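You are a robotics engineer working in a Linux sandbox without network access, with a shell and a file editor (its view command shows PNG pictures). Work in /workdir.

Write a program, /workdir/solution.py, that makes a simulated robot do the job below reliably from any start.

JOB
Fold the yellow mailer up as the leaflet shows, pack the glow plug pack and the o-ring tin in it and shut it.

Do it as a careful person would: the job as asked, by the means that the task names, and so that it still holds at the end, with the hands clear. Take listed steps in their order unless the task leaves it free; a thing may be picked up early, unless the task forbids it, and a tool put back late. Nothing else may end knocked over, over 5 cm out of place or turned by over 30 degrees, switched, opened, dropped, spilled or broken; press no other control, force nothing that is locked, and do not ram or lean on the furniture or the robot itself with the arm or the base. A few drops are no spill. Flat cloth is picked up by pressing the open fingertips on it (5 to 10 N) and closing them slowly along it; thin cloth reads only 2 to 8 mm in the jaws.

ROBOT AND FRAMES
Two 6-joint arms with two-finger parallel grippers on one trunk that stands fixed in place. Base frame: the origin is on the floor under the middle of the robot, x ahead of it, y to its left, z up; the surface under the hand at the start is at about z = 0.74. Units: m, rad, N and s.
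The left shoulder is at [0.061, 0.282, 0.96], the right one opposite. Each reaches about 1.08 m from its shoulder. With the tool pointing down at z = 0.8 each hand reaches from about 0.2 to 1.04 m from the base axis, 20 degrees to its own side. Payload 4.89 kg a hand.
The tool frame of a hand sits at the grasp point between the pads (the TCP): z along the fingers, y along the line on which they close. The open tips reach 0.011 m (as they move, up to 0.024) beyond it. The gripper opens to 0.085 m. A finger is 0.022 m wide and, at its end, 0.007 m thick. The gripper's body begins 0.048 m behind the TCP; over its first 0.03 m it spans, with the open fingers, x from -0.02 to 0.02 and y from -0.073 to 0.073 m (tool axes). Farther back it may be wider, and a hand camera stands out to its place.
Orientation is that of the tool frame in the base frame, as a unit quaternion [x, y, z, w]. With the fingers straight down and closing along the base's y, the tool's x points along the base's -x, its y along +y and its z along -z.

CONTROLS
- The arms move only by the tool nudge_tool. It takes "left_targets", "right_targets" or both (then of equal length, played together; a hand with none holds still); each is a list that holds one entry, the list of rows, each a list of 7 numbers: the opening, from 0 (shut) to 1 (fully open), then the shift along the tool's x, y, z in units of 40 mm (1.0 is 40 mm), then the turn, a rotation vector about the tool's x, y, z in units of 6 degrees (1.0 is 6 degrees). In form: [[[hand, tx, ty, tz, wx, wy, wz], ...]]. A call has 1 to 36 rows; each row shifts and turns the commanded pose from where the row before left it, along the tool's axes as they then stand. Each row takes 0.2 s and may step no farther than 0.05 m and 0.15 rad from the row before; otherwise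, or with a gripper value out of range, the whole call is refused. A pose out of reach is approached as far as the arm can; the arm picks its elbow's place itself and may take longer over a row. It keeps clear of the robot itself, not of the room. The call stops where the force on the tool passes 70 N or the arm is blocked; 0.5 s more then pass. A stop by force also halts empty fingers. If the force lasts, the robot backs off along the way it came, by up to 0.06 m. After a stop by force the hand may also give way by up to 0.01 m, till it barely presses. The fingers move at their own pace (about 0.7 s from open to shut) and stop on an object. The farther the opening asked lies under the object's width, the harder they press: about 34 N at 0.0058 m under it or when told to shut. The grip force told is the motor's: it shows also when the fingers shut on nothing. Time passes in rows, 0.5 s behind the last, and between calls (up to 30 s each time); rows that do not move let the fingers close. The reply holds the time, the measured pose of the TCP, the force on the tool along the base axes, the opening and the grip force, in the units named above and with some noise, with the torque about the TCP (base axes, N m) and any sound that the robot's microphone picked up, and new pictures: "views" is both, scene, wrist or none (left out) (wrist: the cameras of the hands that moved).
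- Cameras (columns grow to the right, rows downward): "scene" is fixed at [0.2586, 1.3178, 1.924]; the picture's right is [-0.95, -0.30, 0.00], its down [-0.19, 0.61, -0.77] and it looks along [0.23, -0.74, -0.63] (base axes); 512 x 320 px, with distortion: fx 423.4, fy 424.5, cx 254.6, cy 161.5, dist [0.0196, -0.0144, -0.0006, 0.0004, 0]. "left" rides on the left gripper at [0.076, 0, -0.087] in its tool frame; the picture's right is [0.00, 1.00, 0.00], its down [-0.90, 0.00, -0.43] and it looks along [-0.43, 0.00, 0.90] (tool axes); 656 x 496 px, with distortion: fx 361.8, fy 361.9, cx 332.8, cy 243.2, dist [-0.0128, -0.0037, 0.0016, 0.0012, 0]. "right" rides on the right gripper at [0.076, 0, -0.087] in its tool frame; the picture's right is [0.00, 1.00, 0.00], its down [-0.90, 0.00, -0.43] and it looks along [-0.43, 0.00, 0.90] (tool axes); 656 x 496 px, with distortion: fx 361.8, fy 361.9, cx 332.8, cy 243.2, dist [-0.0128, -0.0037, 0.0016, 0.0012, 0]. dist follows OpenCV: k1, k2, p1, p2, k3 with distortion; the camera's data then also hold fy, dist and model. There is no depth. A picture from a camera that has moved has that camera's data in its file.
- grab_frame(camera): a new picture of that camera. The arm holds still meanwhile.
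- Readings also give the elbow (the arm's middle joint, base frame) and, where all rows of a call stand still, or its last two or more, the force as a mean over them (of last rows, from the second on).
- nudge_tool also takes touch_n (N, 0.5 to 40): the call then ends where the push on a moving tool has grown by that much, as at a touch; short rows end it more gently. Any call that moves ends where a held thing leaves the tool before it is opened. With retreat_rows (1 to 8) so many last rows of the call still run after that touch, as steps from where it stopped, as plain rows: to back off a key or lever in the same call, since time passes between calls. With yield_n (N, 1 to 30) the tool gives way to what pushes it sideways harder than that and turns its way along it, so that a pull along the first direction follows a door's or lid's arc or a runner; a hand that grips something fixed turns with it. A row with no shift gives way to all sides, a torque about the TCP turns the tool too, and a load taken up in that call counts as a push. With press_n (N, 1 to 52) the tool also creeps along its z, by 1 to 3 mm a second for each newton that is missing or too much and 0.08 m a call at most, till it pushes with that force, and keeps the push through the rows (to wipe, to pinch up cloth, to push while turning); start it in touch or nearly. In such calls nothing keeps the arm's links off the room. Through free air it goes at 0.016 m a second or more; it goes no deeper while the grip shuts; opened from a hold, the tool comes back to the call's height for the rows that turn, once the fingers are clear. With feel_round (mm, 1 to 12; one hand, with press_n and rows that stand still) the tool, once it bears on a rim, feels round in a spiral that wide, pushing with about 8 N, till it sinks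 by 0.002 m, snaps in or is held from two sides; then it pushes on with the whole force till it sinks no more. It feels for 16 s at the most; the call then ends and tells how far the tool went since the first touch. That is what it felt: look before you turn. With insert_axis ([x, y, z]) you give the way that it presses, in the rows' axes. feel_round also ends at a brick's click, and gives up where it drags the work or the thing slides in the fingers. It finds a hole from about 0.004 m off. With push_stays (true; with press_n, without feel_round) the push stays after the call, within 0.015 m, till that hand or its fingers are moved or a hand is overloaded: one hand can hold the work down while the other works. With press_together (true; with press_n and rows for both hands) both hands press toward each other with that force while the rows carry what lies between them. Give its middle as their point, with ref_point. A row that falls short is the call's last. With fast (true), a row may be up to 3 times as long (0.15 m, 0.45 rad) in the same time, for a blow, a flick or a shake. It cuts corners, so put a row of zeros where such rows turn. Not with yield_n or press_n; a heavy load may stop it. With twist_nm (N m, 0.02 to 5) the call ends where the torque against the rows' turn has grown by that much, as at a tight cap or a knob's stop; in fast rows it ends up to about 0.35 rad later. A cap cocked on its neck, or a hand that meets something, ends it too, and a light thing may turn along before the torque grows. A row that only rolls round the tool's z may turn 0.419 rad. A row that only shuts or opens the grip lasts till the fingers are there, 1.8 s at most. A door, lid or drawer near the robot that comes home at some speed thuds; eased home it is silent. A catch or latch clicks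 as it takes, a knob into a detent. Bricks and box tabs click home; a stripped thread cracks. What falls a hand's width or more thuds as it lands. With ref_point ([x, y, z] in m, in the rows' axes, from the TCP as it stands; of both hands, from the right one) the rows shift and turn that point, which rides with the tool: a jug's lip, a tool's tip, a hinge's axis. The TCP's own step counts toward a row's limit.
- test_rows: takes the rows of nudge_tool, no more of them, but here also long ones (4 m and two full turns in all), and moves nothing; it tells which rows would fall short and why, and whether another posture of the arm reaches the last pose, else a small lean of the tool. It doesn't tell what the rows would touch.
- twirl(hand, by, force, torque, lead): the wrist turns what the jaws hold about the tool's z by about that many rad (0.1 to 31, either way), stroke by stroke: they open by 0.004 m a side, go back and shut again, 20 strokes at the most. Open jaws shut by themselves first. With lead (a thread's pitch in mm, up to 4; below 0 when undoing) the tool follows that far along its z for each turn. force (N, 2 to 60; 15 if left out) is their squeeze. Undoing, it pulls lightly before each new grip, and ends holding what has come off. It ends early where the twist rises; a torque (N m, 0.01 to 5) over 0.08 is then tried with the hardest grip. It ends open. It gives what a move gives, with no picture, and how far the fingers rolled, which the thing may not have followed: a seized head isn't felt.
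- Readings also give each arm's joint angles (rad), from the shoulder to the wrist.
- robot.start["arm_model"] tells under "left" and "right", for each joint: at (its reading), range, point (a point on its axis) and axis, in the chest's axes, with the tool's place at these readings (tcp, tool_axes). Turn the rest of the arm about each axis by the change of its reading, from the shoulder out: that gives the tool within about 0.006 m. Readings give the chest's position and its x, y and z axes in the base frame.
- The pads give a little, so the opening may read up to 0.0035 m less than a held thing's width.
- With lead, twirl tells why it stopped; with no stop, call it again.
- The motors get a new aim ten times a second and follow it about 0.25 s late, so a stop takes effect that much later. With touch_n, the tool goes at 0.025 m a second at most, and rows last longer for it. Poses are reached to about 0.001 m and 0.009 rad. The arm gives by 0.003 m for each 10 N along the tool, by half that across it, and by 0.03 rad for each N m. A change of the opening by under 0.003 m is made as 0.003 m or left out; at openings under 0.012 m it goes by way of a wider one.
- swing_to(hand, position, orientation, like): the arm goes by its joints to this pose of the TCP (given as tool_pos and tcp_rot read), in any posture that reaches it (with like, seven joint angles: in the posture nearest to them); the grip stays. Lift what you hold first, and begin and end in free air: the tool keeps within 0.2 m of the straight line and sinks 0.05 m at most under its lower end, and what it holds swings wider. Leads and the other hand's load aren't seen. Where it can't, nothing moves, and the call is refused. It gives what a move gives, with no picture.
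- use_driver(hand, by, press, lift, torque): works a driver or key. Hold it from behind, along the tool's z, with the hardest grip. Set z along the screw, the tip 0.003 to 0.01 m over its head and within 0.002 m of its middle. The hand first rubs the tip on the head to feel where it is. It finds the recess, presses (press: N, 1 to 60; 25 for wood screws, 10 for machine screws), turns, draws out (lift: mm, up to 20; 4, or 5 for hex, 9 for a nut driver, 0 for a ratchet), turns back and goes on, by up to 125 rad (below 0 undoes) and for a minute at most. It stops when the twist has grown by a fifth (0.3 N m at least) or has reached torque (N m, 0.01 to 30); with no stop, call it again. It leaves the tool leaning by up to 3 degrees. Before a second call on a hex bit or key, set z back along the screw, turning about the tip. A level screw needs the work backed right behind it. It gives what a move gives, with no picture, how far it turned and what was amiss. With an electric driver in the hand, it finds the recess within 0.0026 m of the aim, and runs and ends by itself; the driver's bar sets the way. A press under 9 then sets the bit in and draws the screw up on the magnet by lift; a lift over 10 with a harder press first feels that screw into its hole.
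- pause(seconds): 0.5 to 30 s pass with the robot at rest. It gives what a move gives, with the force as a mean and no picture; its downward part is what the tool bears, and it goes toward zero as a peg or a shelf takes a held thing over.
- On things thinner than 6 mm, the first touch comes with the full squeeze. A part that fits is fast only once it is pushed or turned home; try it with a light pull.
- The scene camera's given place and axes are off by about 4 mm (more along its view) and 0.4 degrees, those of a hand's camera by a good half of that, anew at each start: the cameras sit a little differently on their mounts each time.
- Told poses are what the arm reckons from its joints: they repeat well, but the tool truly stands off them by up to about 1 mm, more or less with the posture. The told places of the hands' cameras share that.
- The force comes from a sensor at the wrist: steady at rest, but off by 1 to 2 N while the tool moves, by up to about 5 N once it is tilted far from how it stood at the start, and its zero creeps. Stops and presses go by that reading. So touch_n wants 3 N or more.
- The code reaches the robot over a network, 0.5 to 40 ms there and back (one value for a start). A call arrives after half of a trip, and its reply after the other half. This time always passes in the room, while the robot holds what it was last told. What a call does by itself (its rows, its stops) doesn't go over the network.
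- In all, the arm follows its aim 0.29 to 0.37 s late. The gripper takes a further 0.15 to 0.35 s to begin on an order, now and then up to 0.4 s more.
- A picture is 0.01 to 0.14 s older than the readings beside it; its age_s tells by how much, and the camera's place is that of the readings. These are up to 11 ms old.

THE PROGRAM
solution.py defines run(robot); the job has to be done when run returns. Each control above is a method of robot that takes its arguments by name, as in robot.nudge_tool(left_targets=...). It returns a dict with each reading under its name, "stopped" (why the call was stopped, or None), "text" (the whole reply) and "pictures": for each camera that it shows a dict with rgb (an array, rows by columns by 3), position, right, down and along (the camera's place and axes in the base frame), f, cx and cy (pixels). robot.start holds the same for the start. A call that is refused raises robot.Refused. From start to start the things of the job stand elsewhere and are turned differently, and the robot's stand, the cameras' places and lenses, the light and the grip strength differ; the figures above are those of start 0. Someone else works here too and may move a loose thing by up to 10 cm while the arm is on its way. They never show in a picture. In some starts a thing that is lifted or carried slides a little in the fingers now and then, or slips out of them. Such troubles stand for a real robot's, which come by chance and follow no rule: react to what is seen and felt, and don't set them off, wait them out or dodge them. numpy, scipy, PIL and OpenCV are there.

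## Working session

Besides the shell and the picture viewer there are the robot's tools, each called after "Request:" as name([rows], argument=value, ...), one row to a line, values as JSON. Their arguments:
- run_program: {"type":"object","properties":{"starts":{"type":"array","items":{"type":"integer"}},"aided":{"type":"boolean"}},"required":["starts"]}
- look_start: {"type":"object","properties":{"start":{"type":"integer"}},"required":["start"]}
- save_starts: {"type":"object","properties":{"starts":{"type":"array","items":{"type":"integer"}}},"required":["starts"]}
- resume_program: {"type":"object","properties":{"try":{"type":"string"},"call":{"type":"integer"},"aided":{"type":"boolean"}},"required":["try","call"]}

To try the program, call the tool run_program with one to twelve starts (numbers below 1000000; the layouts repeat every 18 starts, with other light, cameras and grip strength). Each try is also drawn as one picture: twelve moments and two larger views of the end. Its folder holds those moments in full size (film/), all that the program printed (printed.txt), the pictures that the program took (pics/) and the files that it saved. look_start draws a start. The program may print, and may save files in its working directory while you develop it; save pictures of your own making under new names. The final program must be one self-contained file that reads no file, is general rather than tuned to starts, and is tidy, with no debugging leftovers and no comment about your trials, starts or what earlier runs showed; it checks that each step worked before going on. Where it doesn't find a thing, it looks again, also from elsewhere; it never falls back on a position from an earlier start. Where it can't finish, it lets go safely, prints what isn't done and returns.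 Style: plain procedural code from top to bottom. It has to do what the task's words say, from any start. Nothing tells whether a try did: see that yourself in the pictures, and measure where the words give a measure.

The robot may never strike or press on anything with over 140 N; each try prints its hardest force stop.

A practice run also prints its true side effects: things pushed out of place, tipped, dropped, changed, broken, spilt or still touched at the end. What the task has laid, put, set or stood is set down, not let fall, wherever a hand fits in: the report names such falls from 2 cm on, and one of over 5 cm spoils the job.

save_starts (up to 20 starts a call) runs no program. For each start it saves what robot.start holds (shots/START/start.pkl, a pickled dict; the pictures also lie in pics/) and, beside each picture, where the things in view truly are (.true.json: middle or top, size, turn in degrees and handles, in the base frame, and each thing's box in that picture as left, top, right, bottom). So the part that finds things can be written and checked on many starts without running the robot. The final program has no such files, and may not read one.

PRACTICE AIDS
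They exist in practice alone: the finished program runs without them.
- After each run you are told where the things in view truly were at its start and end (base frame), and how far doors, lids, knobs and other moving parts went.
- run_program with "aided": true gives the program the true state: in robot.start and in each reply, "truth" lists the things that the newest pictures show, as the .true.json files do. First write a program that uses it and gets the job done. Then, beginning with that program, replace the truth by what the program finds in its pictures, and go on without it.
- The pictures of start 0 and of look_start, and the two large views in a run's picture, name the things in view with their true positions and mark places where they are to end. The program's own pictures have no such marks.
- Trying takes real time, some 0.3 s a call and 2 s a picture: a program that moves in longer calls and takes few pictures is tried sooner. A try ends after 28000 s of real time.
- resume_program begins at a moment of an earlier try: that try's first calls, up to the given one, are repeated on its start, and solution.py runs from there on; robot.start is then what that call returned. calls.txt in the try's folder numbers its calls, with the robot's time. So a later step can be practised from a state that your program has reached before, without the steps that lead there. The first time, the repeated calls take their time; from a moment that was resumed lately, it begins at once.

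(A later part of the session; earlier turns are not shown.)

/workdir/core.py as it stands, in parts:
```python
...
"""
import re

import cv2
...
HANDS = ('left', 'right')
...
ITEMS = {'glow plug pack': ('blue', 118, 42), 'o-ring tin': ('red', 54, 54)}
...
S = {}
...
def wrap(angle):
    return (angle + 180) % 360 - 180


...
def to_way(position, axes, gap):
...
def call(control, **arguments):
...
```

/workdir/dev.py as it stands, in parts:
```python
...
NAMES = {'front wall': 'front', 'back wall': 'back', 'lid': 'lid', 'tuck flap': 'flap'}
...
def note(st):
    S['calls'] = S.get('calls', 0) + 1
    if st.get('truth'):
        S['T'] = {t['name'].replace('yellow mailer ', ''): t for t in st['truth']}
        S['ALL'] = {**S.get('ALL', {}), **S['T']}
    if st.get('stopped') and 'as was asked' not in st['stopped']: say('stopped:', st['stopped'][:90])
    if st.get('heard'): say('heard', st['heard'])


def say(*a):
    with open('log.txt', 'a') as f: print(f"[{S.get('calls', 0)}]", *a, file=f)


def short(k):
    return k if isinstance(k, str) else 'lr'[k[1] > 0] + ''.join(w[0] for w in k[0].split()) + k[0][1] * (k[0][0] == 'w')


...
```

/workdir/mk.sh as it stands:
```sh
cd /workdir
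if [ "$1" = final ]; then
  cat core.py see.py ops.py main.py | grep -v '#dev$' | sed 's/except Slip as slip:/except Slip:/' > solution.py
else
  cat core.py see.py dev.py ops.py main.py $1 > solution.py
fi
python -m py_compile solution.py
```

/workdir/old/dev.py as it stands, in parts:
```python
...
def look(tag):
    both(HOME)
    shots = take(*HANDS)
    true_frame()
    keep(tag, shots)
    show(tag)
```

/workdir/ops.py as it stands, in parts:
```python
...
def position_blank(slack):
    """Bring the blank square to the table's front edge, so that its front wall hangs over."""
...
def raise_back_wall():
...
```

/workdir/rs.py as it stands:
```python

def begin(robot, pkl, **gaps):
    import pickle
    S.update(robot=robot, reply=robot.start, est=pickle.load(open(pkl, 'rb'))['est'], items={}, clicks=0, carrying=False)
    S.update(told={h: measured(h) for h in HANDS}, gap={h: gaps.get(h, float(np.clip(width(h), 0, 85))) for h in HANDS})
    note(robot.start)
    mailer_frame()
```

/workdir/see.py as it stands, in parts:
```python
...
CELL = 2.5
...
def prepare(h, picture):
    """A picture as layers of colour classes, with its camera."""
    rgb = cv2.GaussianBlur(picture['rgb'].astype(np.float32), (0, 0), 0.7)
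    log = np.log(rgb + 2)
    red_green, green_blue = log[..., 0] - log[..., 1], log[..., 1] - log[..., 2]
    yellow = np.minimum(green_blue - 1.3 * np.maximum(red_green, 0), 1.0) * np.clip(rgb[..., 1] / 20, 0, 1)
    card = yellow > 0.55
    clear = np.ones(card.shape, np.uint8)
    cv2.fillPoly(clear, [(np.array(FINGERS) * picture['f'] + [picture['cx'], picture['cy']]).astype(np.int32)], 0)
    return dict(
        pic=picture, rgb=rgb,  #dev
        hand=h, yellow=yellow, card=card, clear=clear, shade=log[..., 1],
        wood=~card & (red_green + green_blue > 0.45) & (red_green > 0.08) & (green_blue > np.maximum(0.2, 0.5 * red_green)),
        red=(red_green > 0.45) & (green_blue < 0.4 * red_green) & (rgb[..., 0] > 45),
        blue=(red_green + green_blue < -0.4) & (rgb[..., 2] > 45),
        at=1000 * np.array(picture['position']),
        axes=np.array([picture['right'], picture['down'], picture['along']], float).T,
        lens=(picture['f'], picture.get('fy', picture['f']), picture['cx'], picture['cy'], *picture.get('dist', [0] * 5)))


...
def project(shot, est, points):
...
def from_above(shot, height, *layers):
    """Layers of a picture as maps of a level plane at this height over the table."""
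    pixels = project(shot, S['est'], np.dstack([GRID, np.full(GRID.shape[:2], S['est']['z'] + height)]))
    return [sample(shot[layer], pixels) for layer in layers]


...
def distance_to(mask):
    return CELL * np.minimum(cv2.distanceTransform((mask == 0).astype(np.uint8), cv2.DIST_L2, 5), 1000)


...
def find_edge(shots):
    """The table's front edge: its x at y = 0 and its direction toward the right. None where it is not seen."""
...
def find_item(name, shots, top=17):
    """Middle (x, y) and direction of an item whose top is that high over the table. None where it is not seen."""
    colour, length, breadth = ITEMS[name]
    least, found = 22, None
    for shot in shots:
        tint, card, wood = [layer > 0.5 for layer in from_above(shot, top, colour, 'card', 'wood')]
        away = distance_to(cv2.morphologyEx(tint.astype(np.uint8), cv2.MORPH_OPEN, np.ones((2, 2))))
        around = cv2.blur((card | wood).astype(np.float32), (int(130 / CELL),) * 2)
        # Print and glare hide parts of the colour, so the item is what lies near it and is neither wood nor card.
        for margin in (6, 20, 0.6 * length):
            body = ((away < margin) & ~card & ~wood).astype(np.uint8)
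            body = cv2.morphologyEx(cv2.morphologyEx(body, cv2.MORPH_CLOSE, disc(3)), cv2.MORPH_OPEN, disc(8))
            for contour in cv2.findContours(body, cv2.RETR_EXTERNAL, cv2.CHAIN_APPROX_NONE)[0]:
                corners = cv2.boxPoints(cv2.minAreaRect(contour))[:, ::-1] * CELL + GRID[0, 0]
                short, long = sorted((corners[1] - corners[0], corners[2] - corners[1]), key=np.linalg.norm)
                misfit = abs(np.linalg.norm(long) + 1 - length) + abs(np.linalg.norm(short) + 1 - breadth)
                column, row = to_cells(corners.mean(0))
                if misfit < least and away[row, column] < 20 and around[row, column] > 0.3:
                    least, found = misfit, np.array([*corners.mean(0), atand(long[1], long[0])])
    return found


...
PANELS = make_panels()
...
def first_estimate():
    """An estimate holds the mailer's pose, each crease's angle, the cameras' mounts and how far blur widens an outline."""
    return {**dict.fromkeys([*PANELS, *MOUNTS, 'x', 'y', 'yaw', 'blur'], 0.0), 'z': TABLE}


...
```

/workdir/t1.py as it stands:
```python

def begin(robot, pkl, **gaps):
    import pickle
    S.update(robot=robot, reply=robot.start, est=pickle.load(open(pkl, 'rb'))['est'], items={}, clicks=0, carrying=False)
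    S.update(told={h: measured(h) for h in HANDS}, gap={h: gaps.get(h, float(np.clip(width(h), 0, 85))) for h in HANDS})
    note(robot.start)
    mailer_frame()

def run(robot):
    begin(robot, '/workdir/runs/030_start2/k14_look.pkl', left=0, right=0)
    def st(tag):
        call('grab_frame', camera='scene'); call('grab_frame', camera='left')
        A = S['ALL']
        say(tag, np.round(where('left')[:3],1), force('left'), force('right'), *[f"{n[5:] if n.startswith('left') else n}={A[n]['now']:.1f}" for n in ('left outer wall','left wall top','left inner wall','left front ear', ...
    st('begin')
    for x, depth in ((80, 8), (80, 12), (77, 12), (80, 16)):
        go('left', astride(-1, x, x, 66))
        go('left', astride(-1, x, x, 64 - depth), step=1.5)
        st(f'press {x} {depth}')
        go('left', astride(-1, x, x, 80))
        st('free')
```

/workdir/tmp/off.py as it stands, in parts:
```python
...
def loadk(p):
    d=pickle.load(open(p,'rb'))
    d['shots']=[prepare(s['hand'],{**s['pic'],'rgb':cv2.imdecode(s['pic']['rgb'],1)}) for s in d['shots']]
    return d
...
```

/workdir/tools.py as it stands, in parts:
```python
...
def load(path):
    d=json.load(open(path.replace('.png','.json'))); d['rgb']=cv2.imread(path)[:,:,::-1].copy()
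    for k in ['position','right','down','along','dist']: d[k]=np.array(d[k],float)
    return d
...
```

```bash
cd /workdir && sed -n '1,16p' runs/032_start5/log.txt | cut -c1-200; grep -A9 'bent' runs/032_start5/log.txt | cut -c1-200; sed -n 90,104p runs/032_start5/calls.txt; for s in 0 1 9; do echo == $s; grep -B3 -A6 'no longer' runs/032_start$s/log.txt | cut -c1-120 | grep -v pressed; ls runs/032_start$s | grep -E 'item|inside' | tr '\n' ' '; done
```

```text
[15] calibrated 0.95 753 -24 -56 [ 0.8 -0.5  0.4 -0.9]
[15] edge 551.2 -90.0
[21] table 753 -24 -56 [ 0.9 -1.1  0.5 -0.9]
[29] o-ring tin [ 735. -260.    0.] grip 52.8 17.2
[40] table 753 -24 -56 [ 1.3 -1.   0.5 -0.9]
[49] dragged 652 -10 -83 [ 0.2 -0.4  0.4 -0.9]
[58] dragged 616 -1 -88 [ 0.8 -0.7 -0.5 -0.9]
[67] dragged 612 -1 -89 [ 1.  -0.5 -0.3 -0.9]
[76] calibrated 0.95 612 0 -89 [ 0.7  0.2 -0.5 -1.3]
[93] crease 142.0 r:[ 3 21 37] F[-0.4  3.7  4.6] w0.0 back=134 lid=-4
[100] look 0.90 583 2 -90 back=72/72 [ 1.   0.4 -0.5 -1.3]
[102] stopped: stopped in row 7 (left hand): the force on the tool passed its limit at 90 N (the readings
[102] slip stopped in row 7 (left hand): the force on the tool passed its limit at 90 N (the readings are from after the stop) (hand on the other arm); the commanded pose is now the measured one
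[113] look 0.93 583 2 -90 back=70/71 [ 0.9  0.2 -0.5 -1.3]
[122] look 0.90 608 -0 -90 back=70/70 [ 0.6 -0.4  0.  -1.3]
[134] crease 144.5 r:[ 19 -22  36] F[ 0.7 -2.2  5.5] w0.0 front=138 back=70 lfe=-6 rfe=-6
[322] bent l:[  0  40 162] F[-1.4  0.6  2.5] w2.9 r:[ 72 -33  67] F[-0.7  0.4 18.3] w0.0 lid=2 flap=84 rwi=86 rt=94 ri=85
[330] look 0.80 667 -2 -88 flap=51/48 [ 1.5 -0.2  0.5 -1.3]
[336] squeezed l:[ -1  43 183] F[-0.4 -0.4  0.1] w38.9 r:[ 72 -34  67] F[-1.  -4.3 16.8] w0.0 flap=48 rwi=86 rt=94 ri=85
[337] lid l:[ -1  14 166] F[-0.9  0.7  2. ] w38.9 r:[ 72 -34  67] F[-0.7 -4.3 18.8] w0.0 lid=10 flap=72 rwi=86 rt=94 ri=85
[339] lid l:[  0  -9 120] F[ 1.  -0.3  3.9] w39.1 lid=32 flap=122 rwi=86 rt=94 ri=85
[342] shut l:[  0 -24 101] F[-2.  -3.  18.2] w65.3 lid=40 flap=65 rt=94 ri=85
[343] stopped: stopped in row 5 (left hand): the held thing left the tool; the commanded pose is now the 
[347] wide look 0.31466666666666665
[347] look 0.76 649 -2 -88 lid=14/21 flap=75/62 [ 1.5 -0.  -0.1 -1.3]
[353] squeezed l:[  0  18 132] F[ 0.7 -2.4  2.8] w39.1 r:[ 71 -34  67] F[-0.7 -3.6 16.9] w0.0 lid=18 flap=112 rwi=86 rt=94 ri=85
90 142.8 s nudge_tool
91 143.9 s nudge_tool
92 144.9 s nudge_tool
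93 151.5 s pause
94 155.2 s nudge_tool
95 156.1 s nudge_tool
96 157.1 s nudge_tool
97 159.0 s nudge_tool
98 163.5 s nudge_tool
99 163.5 s grab_frame
100 163.6 s grab_frame
101 165.8 s nudge_tool
102 167.8 s nudge_tool
103 168.6 s nudge_tool
104 170.7 s nudge_tool
== 0
[214] look 0.77 558 14 -98 rwa=88/90 [ 1.3  1.7  0.1 -1.8]
[217] slip the glow plug pack is no longer there
[224] look 0.78 559 13 -98 [ 1.6  1.4  0.1 -1.8]
[227] glow plug pack inside None
[230] glow plug pack inside None
[241] glow plug pack [640.8 407.1  85.8] grip 41.6 11.7
[245] down l:[  0 -10  18] F[-0.6 -0.7 -1.1] w41.6 lt=85 li=94 rt=94 ri=85
[250] look 0.78 557 14 -98 [ 2.2  1.1  0.  -1.8]
k04_item.pkl k05_item.pkl k14_item.pkl k16_inside.pkl k17_inside.pkl k18_item.pkl k19_item.pkl k21_inside.pkl k22_item.pkl k23_item.pkl k25_inside.pkl == 1
[31] stopped: stopped in row 4 (left hand): the held thing left the tool; the commanded pose is now the 
[31] slip stopped in row 4 (left hand): the held thing left the tool; the commanded pose is now the measured one
[41] table 625 3 -66 [ 0.4 -0.   0.4 -1.1]
[46] slip the glow plug pack is no longer there
[56] table 626 3 -66 [ 0.7 -0.   0.5 -1.1]
[64] glow plug pack [646.9 361.6 146.3] grip 41.6 8.3
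[77] o-ring tin [ 738.8 -267.5  180. ] grip 52.7 17.4
[88] table 626 3 -66 [ 0.7  0.1  0.5 -1.1]
[97] dragged 529 -1 -84 [ 0.6 -0.4  0.4 -1.1]
[106] dragged 513 0 -88 [-0.5  0.   0.5 -1.1]
k04_item.pkl k05_item.pkl k07_item.pkl k08_item.pkl k10_item.pkl k11_item.pkl k12_item.pkl k13_item.pkl k22_item.pkl k23_item.pkl k24_item.pkl k25_item.pkl k27_inside.pkl k28_item.pkl k29_item.pkl k31_inside.pkl == 9
[222] look 0.84 558 0 -85 rwa=90/90 [ 0.3  1.2 -0.3  0.9]
[227] slip the glow plug pack is no longer there
[234] look 0.80 558 0 -85 [ 0.3  1.2 -0.2  0.9]
[237] glow plug pack inside None
[240] glow plug pack inside None
[248] slip the glow plug pack is no longer there
[255] look 0.86 559 0 -85 [ 0.6  1.1 -0.1  0.9]
[258] glow plug pack inside None
[261] glow plug pack inside None
[272] glow plug pack [554.7 379.8 154.1] grip 41.5 14.1
[276] down l:[  1 -10  17] F[-0.9  0.1 -0.9] w41.5 rt=94 ri=85
[281] look 0.85 556 -0 -85 [ 0.3  0.9 -0.1  0.9]
k04_item.pkl k05_item.pkl k14_item.pkl k15_item.pkl k17_inside.pkl k18_inside.pkl k19_item.pkl k20_item.pkl k22_inside.pkl k23_inside.pkl k24_item.pkl k25_item.pkl k27_inside.pkl k28_item.pkl k29_item.pkl k31_inside.pkl 
```

```bash
cd /workdir && python - <<'E'
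s=open('dev.py').read()
s=s.replace('''    if st.get('stopped') and''','''    if 'left_tool_pos' in st and 'origin' in S:
        import json, sys
        f, names = sys._getframe(1), []
        while f and f.f_code.co_name != 'run':
            if f.f_code.co_name not in ('call', 'play', 'move', 'go', '<lambda>', 'fold', '<listcomp>'): names.append(f'{f.f_code.co_name}:{f.f_lineno}')
            f = f.f_back
        T = S.get('T', {}); m = T.get('yellow mailer')
        row = dict(n=S['calls'], at=names, t=st['clock'], ang={short(k): T[n]['now'] for n, k in NAMES.items() if n in T},
                   box=m and [1000 * m['centre'][0], 1000 * m['centre'][1], m['yaw'], m['tilt']],
                   items={n: [*T[n]['centre'], T[n]['yaw'], T[n]['tilt']] for n in ITEMS if n in T})
        for h in HANDS:
            w = to_way(1000 * np.array(st[h + '_tool_pos']), Rotation.from_quat(st[h + '_tcp_rot']).as_matrix(), S['gap'][h])
            row[h] = dict(w=list(w), F=list(S['axes'].T @ st[h + '_contact_force']), width=1000 * st[h + '_width'], q=list(st[h + '_joint angles']))
        with open('trace.jsonl', 'a') as f: print(json.dumps(row), file=f)
    if st.get('stopped') and''')
s=s.replace("if st.get('stopped') and 'as was asked' not in st['stopped']: say('stopped:', st['stopped'][:90])","if st.get('stopped') and 'as was asked' not in st['stopped'] and ('left the tool' not in st['stopped'] or S['carrying']): say('stopped:', st['stopped'][:90])")
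open('dev.py','w').write(s)
E
cat > tr.py <<'E'
# tr.py RUN first last [hands] [q]
import sys,json,glob,numpy as np
r=sorted(glob.glob(f'/workdir/runs/*{sys.argv[1]}'))[-1] if '_' in sys.argv[1] else sorted(glob.glob(f'/workdir/runs/{int(sys.argv[1]):03d}_*'))[0]
a,b=int(sys.argv[2]),int(sys.argv[3]); hs=sys.argv[4] if len(sys.argv)>4 else 'lr'; last={}; lb=None
for l in open(r+'/trace.jsonl'):
    d=json.loads(l)
    if not a<=d['n']<=b or (d['at'] and d['at'][0].startswith('take')): continue
    o=[str(d['n']),d['at'][0] if d['at'] else '']
    for h in ('left','right'):
        if h[0] in hs:
            x=d[h]; o.append(h[0]+'['+' '.join(f'{v:.0f}' for v in x['w'][:3])+'] F['+' '.join(f'{v:.0f}' for v in x['F'])+f"] w{x['width']:.0f}")
            if 'q' in hs: o.append('q'+' '.join(f'{v:.2f}' for i,v in enumerate(x['q']) if i!=2))
    if d['box'] and d['box']!=lb: o.append('box '+' '.join(f'{v:.0f}' for v in d['box'])); lb=d['box']
    if 'i' in hs: o.append(str({k[:4]:[round(1000*c) for c in v[:3]]+v[3:] for k,v in d['items'].items()}))
    for k,v in d['ang'].items():
        if abs(v-last.get(k,0))>1.9: o.append(f'{k}={v:.0f}'); last[k]=v
    print(*o)
E
cat rs.py > t1.py && cat >> t1.py <<'E'

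def run(robot):
    begin(robot, '/workdir/runs/032_start5/k08_look.pkl', left=0, right=0)
    S['est'].update(dict.fromkeys(PANELS, 0.0))
    S.update(edge=551.2, square=-90)
    call('grab_frame', camera='scene')
    raise_back_wall()
    look('back')
    position_blank(14)
E
ls runs/032_start5 | grep pkl | head -10; sh mk.sh t1.py
python - <<'E'
import sys; sys.argv=['x']
exec(open('/workdir/tmp/off.py').read())
ims=[]
for p in ['032_start0/k14_item','032_start1/k07_item','032_start1/k08_item','032_start9/k14_item','032_start9/k15_item','032_start9/k20_item']:
    d=loadk(f'/workdir/runs/{p}.pkl'); S['est']=d['est']
    t=d['truth']['glow plug pack']
    print(p,d['call'],t['centre'],t['yaw'],find_item('glow plug pack',d['shots']))
    ims.append(cv2.resize(d['shots'][0]['pic']['rgb'][...,::-1],(440,333)))
cv2.imwrite('/workdir/tmp/a.png',np.vstack([np.hstack(ims[:3]),np.hstack(ims[3:])]))
E
```

```text
k01_edge.pkl
k02_calibrate.pkl
k03_table.pkl
k04_item.pkl
k05_item.pkl
k06_table.pkl
k07_calibrate.pkl
k08_look.pkl
k09_look.pkl
k10_look.pkl
032_start0/k14_item 217 [0.641, 0.407, 0.748] -94.0 None
032_start1/k07_item 44 [0.643, 0.358, 0.748] -33.0 [643.65378571 356.73074341 146.30999606]
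032_start1/k08_item 46 [0.643, 0.358, 0.748] -33.0 None
032_start9/k14_item 225 [0.552, 0.38, 0.748] 154.0 [551.4999733  376.75003052 153.43500657]
032_start9/k15_item 227 [0.552, 0.38, 0.748] 154.0 None
032_start9/k20_item 248 [0.552, 0.38, 0.748] 154.0 None
```

View /workdir/tmp/a.png

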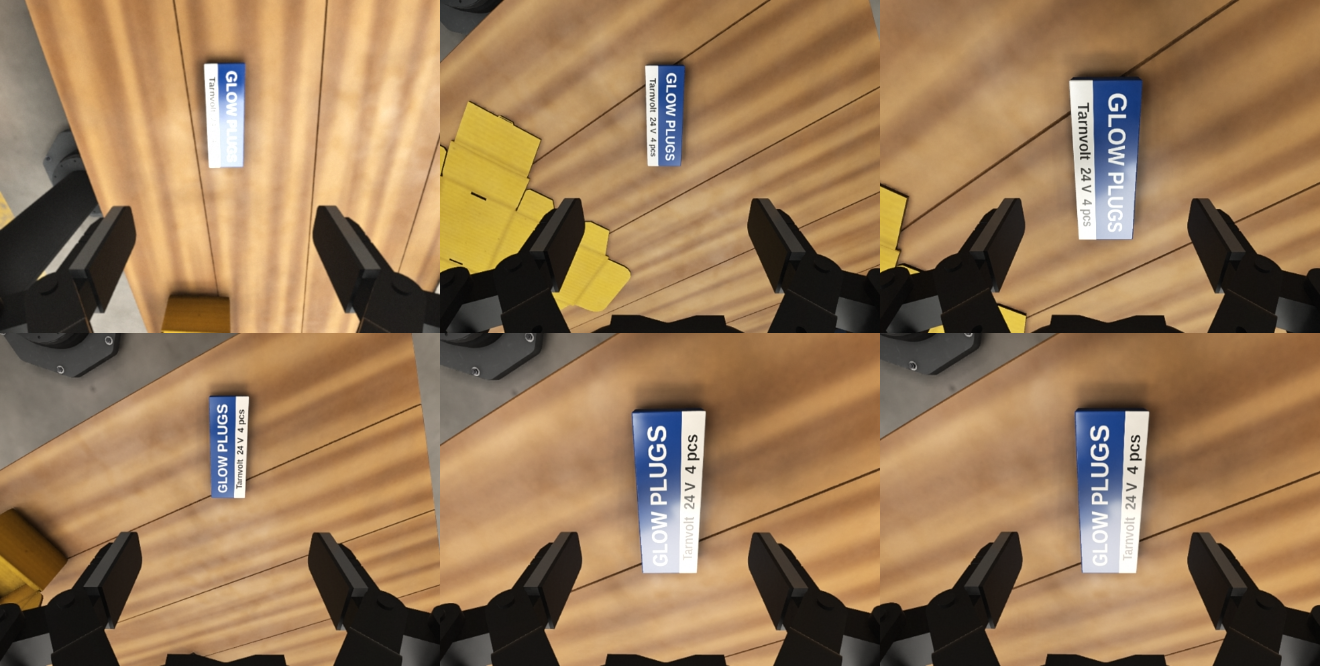

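```bash
cd /workdir && cat > tmp/s7.py <<'E'
exec(open('/workdir/tmp/off.py').read())
ims=[]
for p in ['032_start0/k14_item','032_start1/k08_item','032_start9/k15_item']:
    d=loadk(f'/workdir/runs/{p}.pkl'); S['est']=d['est']; s=d['shots'][0]
    log=np.log(s['rgb']+2); rb=log[...,0]-log[...,2]
    a=np.dstack([s['blue'],s['card'],s['wood']]).astype(np.uint8)*255
    b=cv2.applyColorMap(np.clip((rb+0.3)*200,0,255).astype(np.uint8),cv2.COLORMAP_JET)
    ims.append(np.vstack([cv2.resize(a,(440,333)),cv2.resize(b,(440,333))]))
cv2.imwrite('/workdir/tmp/a.png',np.hstack(ims))
E
python tmp/s7.py
```

```text
(no output)
```

View /workdir/tmp/a.png

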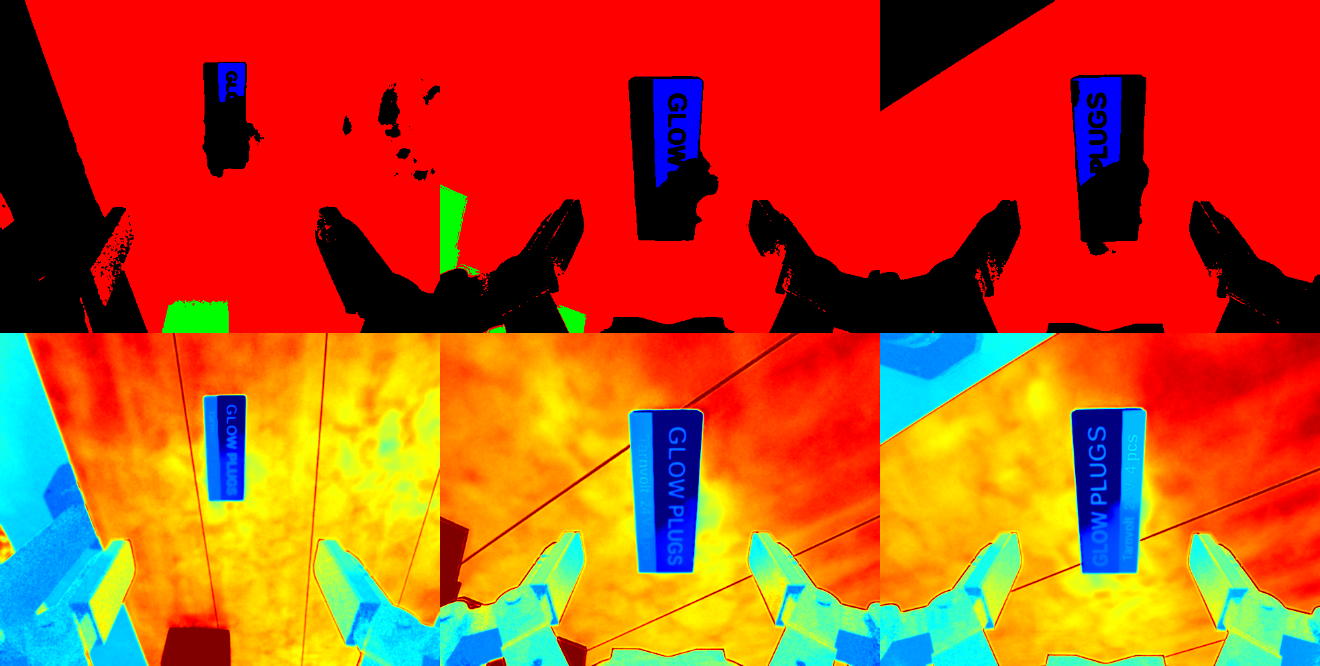

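```bash
cd /workdir && python - <<'E'
s=open('see.py').read()
s=s.replace("hand=h, yellow=yellow, card=card, clear=clear, shade=log[..., 1],","hand=h, yellow=yellow, card=card, clear=clear, shade=log[..., 1],\n        warmth=np.minimum(red_green + green_blue, 1) * (green_blue > 0.5 * red_green - 0.08),")
old=s[s.index("        tint, card, wood = [layer"):s.index("            body = cv2.morphologyEx(cv2.morphologyEx(body")]
new='''        tint, warmth = from_above(shot, top, colour, 'warmth')
        away = distance_to(cv2.morphologyEx((tint > 0.5).astype(np.uint8), cv2.MORPH_OPEN, np.ones((2, 2))))
        around = cv2.blur((warmth > 0.45).astype(np.float32), (int(130 / CELL),) * 2)
        # Print and glare hide parts of the colour, so the item is what lies near it and is less warm than wood and card.
        for margin, limit in itertools.product((6, 20, 0.75 * length), (0.45, 0.33, 0.2)):
            body = ((away < margin) & (warmth < limit)).astype(np.uint8)
'''
s=s.replace(old,new)
open('see.py','w').write(s)
s=open('core.py').read()
s=s.replace("import re\n","import itertools\nimport re\n")
open('core.py','w').write(s)
E
cat > tmp/s8.py <<'E'
exec(open('/workdir/tmp/off.py').read())
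import os
runs=sys.argv[1:] or ['029','030','032']
for kind in ('item','table','inside'):
  errs={n:[] for n in ITEMS}; t0=time.time(); cnt=0
  for p in sorted(sum([glob.glob(f'/workdir/runs/{r}*/k*_{kind}.pkl') for r in runs],[])):
    d=loadk(p); S['est']=d['est']; 
    for n in ITEMS:
        t=d['truth'].get(n)
        if t is None: continue
        c=np.array(t['centre'])*1000; top=c[2]+8.5-740
        if kind!='table':
            px=project(d['shots'][0],d['est'],c)
            if not(200<px[0]<460 and 60<px[1]<400): continue
            if kind=='inside' and n[0]=='g' and d['truth']['o-ring tin']['centre'][2]>0.755: continue
        f=find_item(n,d['shots'],top); cnt+=1
        if f is None: print(p[14:],n,'None'); continue
        e=[*(f[:2]-c[:2]),wrap(2*(f[2]-t['yaw']))/2 if n[0]=='g' else 0]
        errs[n].append(e)
        if np.abs(e).max()>(3.5 if kind!='table' else 9): print(p[14:],n,np.round(e,1))
  for n in errs: print(kind,n,len(errs[n]),np.round(np.sqrt(np.mean(np.square(errs[n]),0)),1),round((time.time()-t0)/cnt,2))
E
python tmp/s8.py
```

```text
032_start0/k14_item.pkl glow plug pack None
032_start1/k23_item.pkl glow plug pack [ 9.2  3.3 -0.7]
item glow plug pack 32 [1.8 1.  0.4] 0.03
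item o-ring tin 24 [1.6 0.7 0. ] 0.03
table glow plug pack 18 [2.4 2.3 0.8] 0.1
table o-ring tin 18 [1.3 1.1 0. ] 0.1
030_start15/k17_inside.pkl glow plug pack [-3.5 -0.6 -0.7]
030_start15/k21_inside.pkl o-ring tin [1.2 3.8 0. ]
032_start9/k27_inside.pkl glow plug pack [-4.5 -1.7 -0. ]
inside glow plug pack 7 [2.9 0.9 0.8] 0.04
inside o-ring tin 7 [1.3 2.1 0. ] 0.04
```

```bash
cd /workdir && cat > tmp/s7.py <<'E'
exec(open('/workdir/tmp/off.py').read())
ims=[]
for p in ['032_start1/k23_item','032_start9/k27_inside','030_start15/k21_inside']:
    d=loadk(f'/workdir/runs/{p}.pkl'); S['est']=d['est']; s=d['shots'][0]
    b=cv2.applyColorMap(np.clip((s['warmth']+0.3)*200,0,255).astype(np.uint8),cv2.COLORMAP_JET)
    ims.append(np.vstack([s['pic']['rgb'][60:400,130:530,::-1],b[60:400,130:530]]))
cv2.imwrite('/workdir/tmp/a.png',np.hstack(ims))
E
python tmp/s7.py
```

```text
(no output)
```

View /workdir/tmp/a.png

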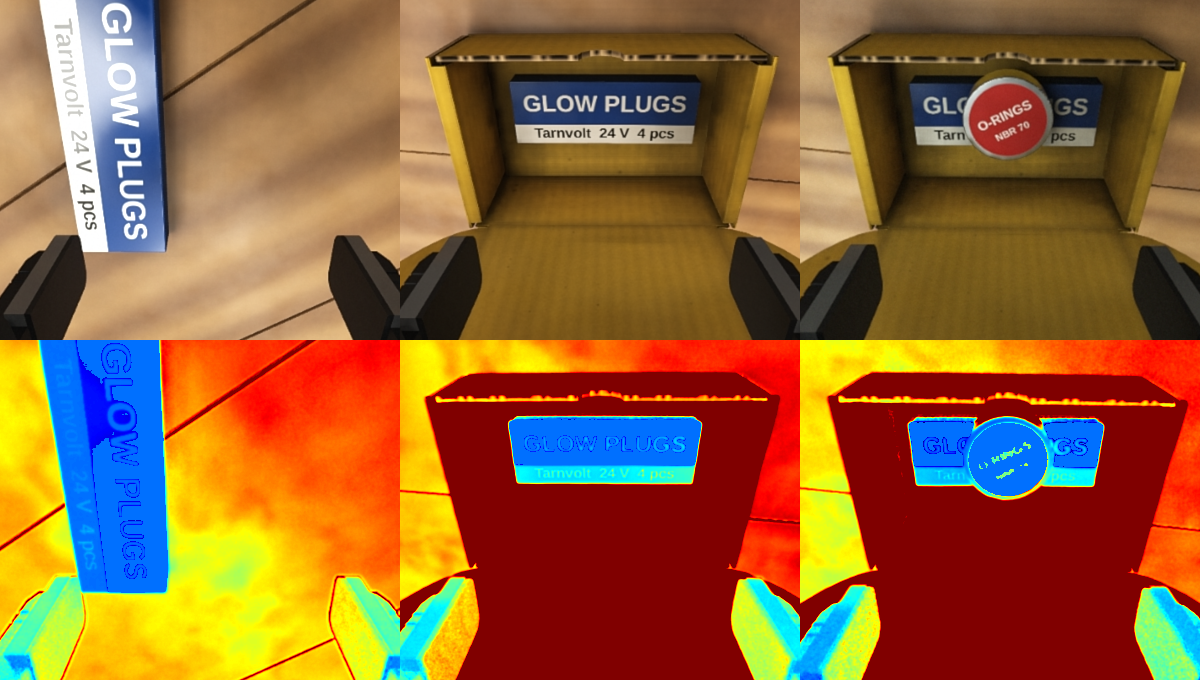

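```bash
cd /workdir && sed -i 's/away\[row, column\] < 20 and/away[row, column] < length \/ 3 and/; s/blue=(red_green + green_blue < -0.4)/blue=(red_green + green_blue < -0.35)/' see.py && python tmp/s8.py && sh mk.sh t1.py
```

```text
032_start1/k23_item.pkl glow plug pack [ 9.2  3.3 -0.7]
032_start1/k24_item.pkl glow plug pack [-4.   1.7 -0.7]
item glow plug pack 33 [1.9 1.  0.4] 0.03
item o-ring tin 24 [1.6 0.7 0. ] 0.03
table glow plug pack 18 [2.5 2.7 0.4] 0.09
table o-ring tin 18 [1.3 1.1 0. ] 0.09
030_start15/k17_inside.pkl glow plug pack [-3.5 -0.6 -0.7]
030_start15/k21_inside.pkl o-ring tin [1.2 3.8 0. ]
032_start9/k27_inside.pkl glow plug pack [-4.5 -1.7 -0. ]
inside glow plug pack 7 [2.9 0.9 0.8] 0.04
inside o-ring tin 7 [1.3 2.1 0. ] 0.04
```

Request:
resume_program(try="032_start5", call=76, aided=true)

```text
start 5: the program ran to its end; ended at 195 s after 47 calls; force stops 1, the hardest at 89 N; side effects: none; picture: runs/033_start5/film.png
truly, at the start (base frame, m): yellow mailer middle [0.752, -0.023, 0.741], turned -56.0 degrees; glow plug pack middle [0.845, 0.436, 0.748], turned 34.0 degrees; yellow mailer inside top [0.756, -0.021, 0.743], turned -56.0 degrees; o-ring tin middle [0.734, -0.261, 0.748], turned 47.0 degrees; yellow mailer front wall middle [0.686, -0.069, 0.741], turned to 0.0 degrees (shut 90.0, open 0.0); yellow mailer right front ear middle [0.745, -0.153, 0.741], turned to -0.0 degrees (shut 90.0, open 0.0); yellow mailer left front ear middle [0.629, 0.016, 0.741], turned to -0.0 degrees (shut 90.0, open 0.0); yellow mailer left inner wall middle [0.652, 0.123, 0.741], turned to -0.0 degrees (shut 90.0, open 0.0); yellow mailer left wall top middle [0.67, 0.097, 0.741], turned to -0.0 degrees (shut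 90.0, open 0.0); yellow mailer left back ear middle [0.76, 0.106, 0.741], turned to 0.0 degrees (shut 90.0, open 0.0); yellow mailer left outer wall middle [0.688, 0.07, 0.741], turned to -0.0 degrees (shut 90.0, open 0.0); yellow mailer left lid wing middle [0.832, 0.145, 0.741], turned to 0.0 degrees (shut 90.0, open 0.0); yellow mailer right outer wall middle [0.816, -0.116, 0.741], turned to -0.0 degrees (shut 90.0, open 0.0); yellow mailer right wall top middle [0.835, -0.143, 0.741], turned to -0.0 degrees (shut 90.0, open 0.0); yellow mailer right inner wall middle [0.853, -0.17, 0.741], turned to -0.0 degrees (shut 90.0, open 0.0); yellow mailer back wall middle [0.819, 0.023, 0.741], turned to -0.0 degrees (shut 90.0, open 0.0)
truly, at the end (base frame, m): yellow mailer middle [0.607, 0.0, 0.741], turned -90.0 degrees; glow plug pack middle [0.845, 0.436, 0.748], turned 34.0 degrees; yellow mailer inside top [0.611, 0.0, 0.743], turned -90.0 degrees; o-ring tin middle [0.734, -0.347, 0.748], turned 46.0 degrees; yellow mailer left lid wing middle [0.694, 0.094, 0.845], turned to 0.0 degrees (shut 90.0, open 0.0); yellow mailer right lid wing middle [0.694, -0.093, 0.845], turned to 0.0 degrees (shut 90.0, open 0.0); yellow mailer left inner wall middle [0.607, 0.178, 0.742], turned to -0.0 degrees (shut 90.0, open 0.0); yellow mailer right inner wall middle [0.606, -0.178, 0.742], turned to -0.0 degrees (shut 90.0, open 0.0); yellow mailer left wall top middle [0.607, 0.146, 0.742], turned to 0.1 degrees (shut 90.0, open 0.0); yellow mailer right wall top middle [0.606, -0.146, 0.742], turned to 0.0 degrees (shut 90.0, open 0.0); yellow mailer left front ear middle [0.527, 0.103, 0.742], turned to 0.1 degrees (shut 90.0, open 0.0); yellow mailer right front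 ear middle [0.527, -0.102, 0.742], turned to 0.1 degrees (shut 90.0, open 0.0); yellow mailer tuck flap middle [0.719, 0.0, 0.916], turned to 1.1 degrees (shut 90.0, open 0.0); yellow mailer left outer wall middle [0.607, 0.113, 0.742], turned to 0.0 degrees (shut 90.0, open 0.0); yellow mailer right outer wall middle [0.606, -0.113, 0.742], turned to 0.0 degrees (shut 90.0, open 0.0); yellow mailer left back ear middle [0.668, 0.103, 0.768], turned to -1.4 degrees (shut 90.0, open 0.0)
truly, parts that move: yellow mailer front wall turns from 90 (shut) to 0 (open) degrees: 0 at the start, -2.6 to 0.2 on the way, 0.2 at the end; yellow mailer right front ear turns from 90 (shut) to 0 (open) degrees: -0 at the start, -0 to 0.1 on the way, 0.1 at the end; yellow mailer left front ear turns from 90 (shut) to 0 (open) degrees: -0 at the start, -0 to 0.1 on the way, 0.1 at the end; yellow mailer left inner wall turns from 90 (shut) to 0 (open) degrees: -0 at the start, -0 to -0 on the way, -0 at the end; yellow mailer left wall top turns from 90 (shut) to 0 (open) degrees: -0 at the start, -0 to 0.1 on the way, 0.1 at the end; yellow mailer left back ear turns from 90 (shut) to 0 (open) degrees: 0 at the start, -1.7 to 0.1 on the way, -1.4 at the end; yellow mailer left outer wall turns from 90 (shut) to 0 (open) degrees: -0 at the start, -0 to -0 on the way, 0 at the end; yellow mailer left lid wing turns from 90 (shut) to 0 (open) degrees: 0 at the start, 0 to 0 on the way, 0 at the end
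```

```bash
cd /workdir && python tr.py 33 1 24 lr | cut -c1-170; python tr.py 33 22 40 lrq | cut -c1-200
```

```text
3 raise_back_wall:984 l[-190 -67 251] F[0 1 0] w0 r[116 235 21] F[-0 -1 -0] w0 box 611 0 -89 0
4 raise_back_wall:987 l[-30 -94 6] F[-0 1 0] w0 r[116 235 21] F[-1 -1 0] w0
5 shift:205 l[-30 -93 -10] F[-0 0 2] w0 r[116 235 21] F[-1 -1 0] w0 box 605 0 -89 24 front=-3
6 raise_back_wall:989 l[-30 -93 -10] F[0 -0 2] w0 r[45 234 21] F[-0 -1 0] w0
7 shift:205 l[-30 -93 5] F[0 0 -0] w0 r[45 234 21] F[-0 -1 0] w0 box 609 1 -89 9
8 press_on:217 l[-36 -13 56] F[0 1 -0] w0 r[45 234 21] F[-0 -1 -0] w0
9 press_on:218 l[-36 -13 17] F[1 2 2] w0 r[45 234 21] F[-0 -1 -0] w0 box 609 2 -88 6 back=3 lid=2
10 stand:211 l[-36 -12 12] F[-0 1 30] w0 r[45 234 21] F[0 -0 -1] w0 box 609 2 -88 0 front=0 back=10 lid=7
11 raise_back_wall:993 l[-36 -12 12] F[0 1 30] w0 r[45 20 181] F[0 0 1] w0 back=97 lid=9 flap=2
12 raise_back_wall:994 l[-36 -12 12] F[0 0 30] w0 r[6 55 40] F[0 1 2] w0 back=91 lid=0
13 raise_back_wall:995 l[-36 -12 12] F[-0 1 29] w0 r[7 36 36] F[0 4 0] w0 back=121
14 set_crease:963 l[-36 -12 12] F[0 0 30] w0 r[5 25 40] F[-0 3 1] w0 back=130
15 set_crease:963 l[-36 -12 12] F[-0 1 29] w0 r[4 24 39] F[1 4 2] w0
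16 set_crease:963 l[-36 -12 12] F[-0 0 30] w0 r[4 23 38] F[2 3 3] w0 back=132
17 set_crease:963 l[-36 -12 12] F[-0 0 30] w0 r[4 22 37] F[1 4 3] w0 lid=-3
18 set_crease:963 l[-36 -12 12] F[0 1 29] w0 r[4 21 36] F[1 5 6] w0 back=135
19 set_crease:966 l[-36 -12 12] F[-0 0 29] w0 r[4 21 36] F[1 4 6] w0
20 raise_back_wall:997 l[-36 -12 12] F[-0 1 30] w0 r[6 74 35] F[0 -1 1] w0 back=78 lid=-0
21 raise_back_wall:998 l[-36 -12 12] F[0 0 30] w0 r[8 77 37] F[0 -1 1] w0
22 shift:205 l[-36 -13 29] F[1 1 -0] w0 r[8 77 37] F[0 -1 1] w0
23 raise_back_wall:1000 l[-80 -80 110] F[0 1 -0] w0 r[8 77 37] F[0 -1 1] w0
24 both:201 l[-190 -70 249] F[1 0 0] w0 r[12 30 273] F[-0 -1 -0] w0 box 586 1 -92 0 back=72
22 shift:205 l[-36 -13 29] F[1 1 -0] w0 q0.36 0.87 2.16 3.96 1.43 -0.26 r[8 77 37] F[0 -1 1] w0 q0.28 1.48 0.03 0.76 1.22 -1.44 box 609 2 -88 0 back=78
23 raise_back_wall:1000 l[-80 -80 110] F[0 1 -0] w0 q0.18 0.31 2.26 2.96 1.11 -0.25 r[8 77 37] F[0 -1 1] w0 q0.28 1.47 0.03 0.76 1.22 -1.44
24 both:201 l[-190 -70 249] F[1 0 0] w0 q-0.16 -0.06 2.18 2.27 0.88 -0.10 r[12 30 273] F[-0 -1 -0] w0 q0.12 0.57 1.28 1.42 0.69 0.21 box 586 1 -92 0 back=72
27 drag:914 l[-108 581 250] F[-0 1 0] w0 q0.27 0.23 1.67 1.96 1.48 0.26 r[-55 665 262] F[0 -1 1] w0 q0.30 1.18 0.07 0.64 1.00 0.23
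28 drag:915 l[-99 573 106] F[-1 -2 0] w0 q0.29 0.38 1.90 2.40 1.46 0.28 r[-96 592 149] F[1 1 0] w0 q0.38 0.89 0.93 1.30 1.00 0.34
29 shift:205 l[-99 574 107] F[0 0 -0] w0 q0.29 0.39 1.88 2.36 1.47 0.28 r[-95 593 150] F[-0 -2 0] w0 q0.38 0.89 0.92 1.29 0.99 0.33
30 stand:211 l[-99 574 107] F[0 1 -0] w30 q0.29 0.39 1.88 2.36 1.47 0.28 r[-95 593 150] F[-0 -1 1] w0 q0.38 0.89 0.92 1.29 0.99 0.33
31 shift:205 l[-110 569 197] F[0 0 0] w30 q0.27 0.25 1.80 2.14 1.47 0.26 r[-95 593 150] F[0 -2 1] w0 q0.38 0.89 0.92 1.29 0.99 0.33
32 shift:205 l[-110 569 260] F[0 0 -0] w30 q0.27 0.19 1.70 1.98 1.47 0.26 r[-95 593 150] F[0 -1 1] w0 q0.38 0.89 0.92 1.29 0.99 0.33
33 shift:205 l[-110 569 259] F[0 1 -0] w30 q0.27 0.19 1.70 1.98 1.47 0.26 r[-95 592 151] F[-0 -1 1] w0 q0.38 0.89 0.93 1.29 0.99 0.33
34 stand:211 l[-110 569 259] F[0 1 -0] w30 q0.27 0.19 1.70 1.98 1.47 0.26 r[-95 592 152] F[-0 -1 0] w30 q0.38 0.89 0.93 1.29 0.99 0.33
35 shift:205 l[-110 569 259] F[0 1 -1] w30 q0.27 0.19 1.70 1.98 1.47 0.26 r[-63 646 216] F[-0 -2 0] w30 q0.32 0.97 0.59 1.01 1.02 0.27
36 shift:205 l[-110 569 259] F[0 1 -1] w30 q0.27 0.19 1.70 1.98 1.47 0.26 r[-62 647 261] F[-0 -1 0] w30 q0.32 0.99 0.45 0.88 1.02 0.27
37 both:201 l[-189 -70 250] F[1 1 0] w0 q-0.16 -0.06 2.18 2.26 0.88 -0.11 r[190 -70 250] F[-1 0 -0] w0 q-0.16 -0.06 2.18 2.26 0.88 -0.10
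40 drag:914 l[-92 589 250] F[-0 1 0] w0 q0.34 0.32 1.53 1.85 1.57 0.33 r[91 586 251] F[0 0 0] w0 q0.34 0.31 1.54 1.85 1.57 0.35
```

```bash
cd /workdir && python - <<'E'
import pickle,numpy as np
np.set_printoptions(suppress=True,precision=3)
d=pickle.load(open('shots/0/start.pkl','rb'))
m=d['arm_model']['right']
print(m.keys() if isinstance(m,dict) else type(m))
for k,v in m.items():
    if k=='joints':
        for j in v: print(j)
    else: print(k,v)
for s in range(18):
    d=pickle.load(open(f'shots/{s}/start.pkl','rb'))
    print(s,d['chest position'],end='; ')
E
cat > tmp/s9.py <<'E'
exec(open('/workdir/tmp/off.py').read())
for s in range(18):
    d=pickle.load(open(f'/workdir/shots/{s}/start.pkl','rb')); S['est']=first_estimate()
    shots=[prepare(h,d['pictures'][h]) for h in HANDS]
    e=find_edge(shots); print(s,e and np.round(e),end='; ') if e is not None else print(s,None,end='; ')
E
sed -i 's/e and np.round(e)/np.round(e)/' tmp/s9.py; python tmp/s9.py
```

```text
dict_keys(['at', 'range', 'point', 'axis', 'slides', 'tcp', 'tool_axes'])
at [-0.01065, 0.19775, 0.0, 1.74254, 1.93976, 1.57097, -0.00995]
range [[-2.96706, 2.96706], [-1.65806, 1.95477], [0.0, 0.0], [0.03491, 2.86234], [-1.15192, 4.76475], [-2.96706, 2.96706], [-3.05433, 3.05433]]
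point [[0.06, -0.42, 0.0], [0.0615, -0.282, 0.0], [0.0615, -0.282, 0.0], [0.1436, -0.4139, 0.4167], [0.5091, -0.4178, 0.2752], [0.5105, -0.2908, 0.2752], [0.6104, -0.2919, 0.1751]]
axis [[0.0, 0.0, 1.0], [0.0106, 0.9999, 0.0], [0.0, 0.0, 0.0], [0.0106, 0.9999, 0.0], [-0.0106, -0.9999, 0.0], [-0.9999, 0.0106, 0.0006], [-0.0006, -0.0001, -1.0]]
slides [False, False, False, False, False, False, False]
tcp [0.6103, -0.2919, 0.0331]
tool_axes [[-1.0, 0.0007, 0.0006], [0.0007, 1.0, -0.0001], [-0.0006, -0.0001, -1.0]]
0 [0.0002, -0.0, 0.9599]; 1 [-0.0, 0.0001, 0.9601]; 2 [0.0, 0.0, 0.9599]; 3 [-0.0001, -0.0001, 0.9599]; 4 [0.0, 0.0001, 0.9599]; 5 [0.0, -0.0, 0.9599]; 6 [0.0001, 0.0001, 0.9599]; 7 [-0.0, -0.0001, 0.9601]; 8 [0.0001, -0.0002, 0.9601]; 9 [-0.0001, -0.0002, 0.96]; 10 [0.0001, -0.0002, 0.9598]; 11 [0.0, -0.0001, 0.9601]; 12 [-0.0001, 0.0001, 0.9599]; 13 [0.0001, -0.0, 0.96]; 14 [-0.0001, -0.0001, 0.96]; 15 [-0.0002, 0.0001, 0.9599]; 16 [-0.0, -0.0001, 0.9598]; 17 [0.0, 0.0002, 0.9599]; 0 None; 1 None; 2 [499. -90.]; 3 [451. -90.]; 4 [449. -90.]; 5 [549. -90.]; 6 [501. -90.]; 7 None; 8 [444. -90.]; 9 None; 10 [586. -90.]; 11 [501. -90.]; 12 None; 13 None; 14 [496. -89.]; 15 [449. -90.]; 16 [444. -90.]; 17 [451. -90.]; 
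```

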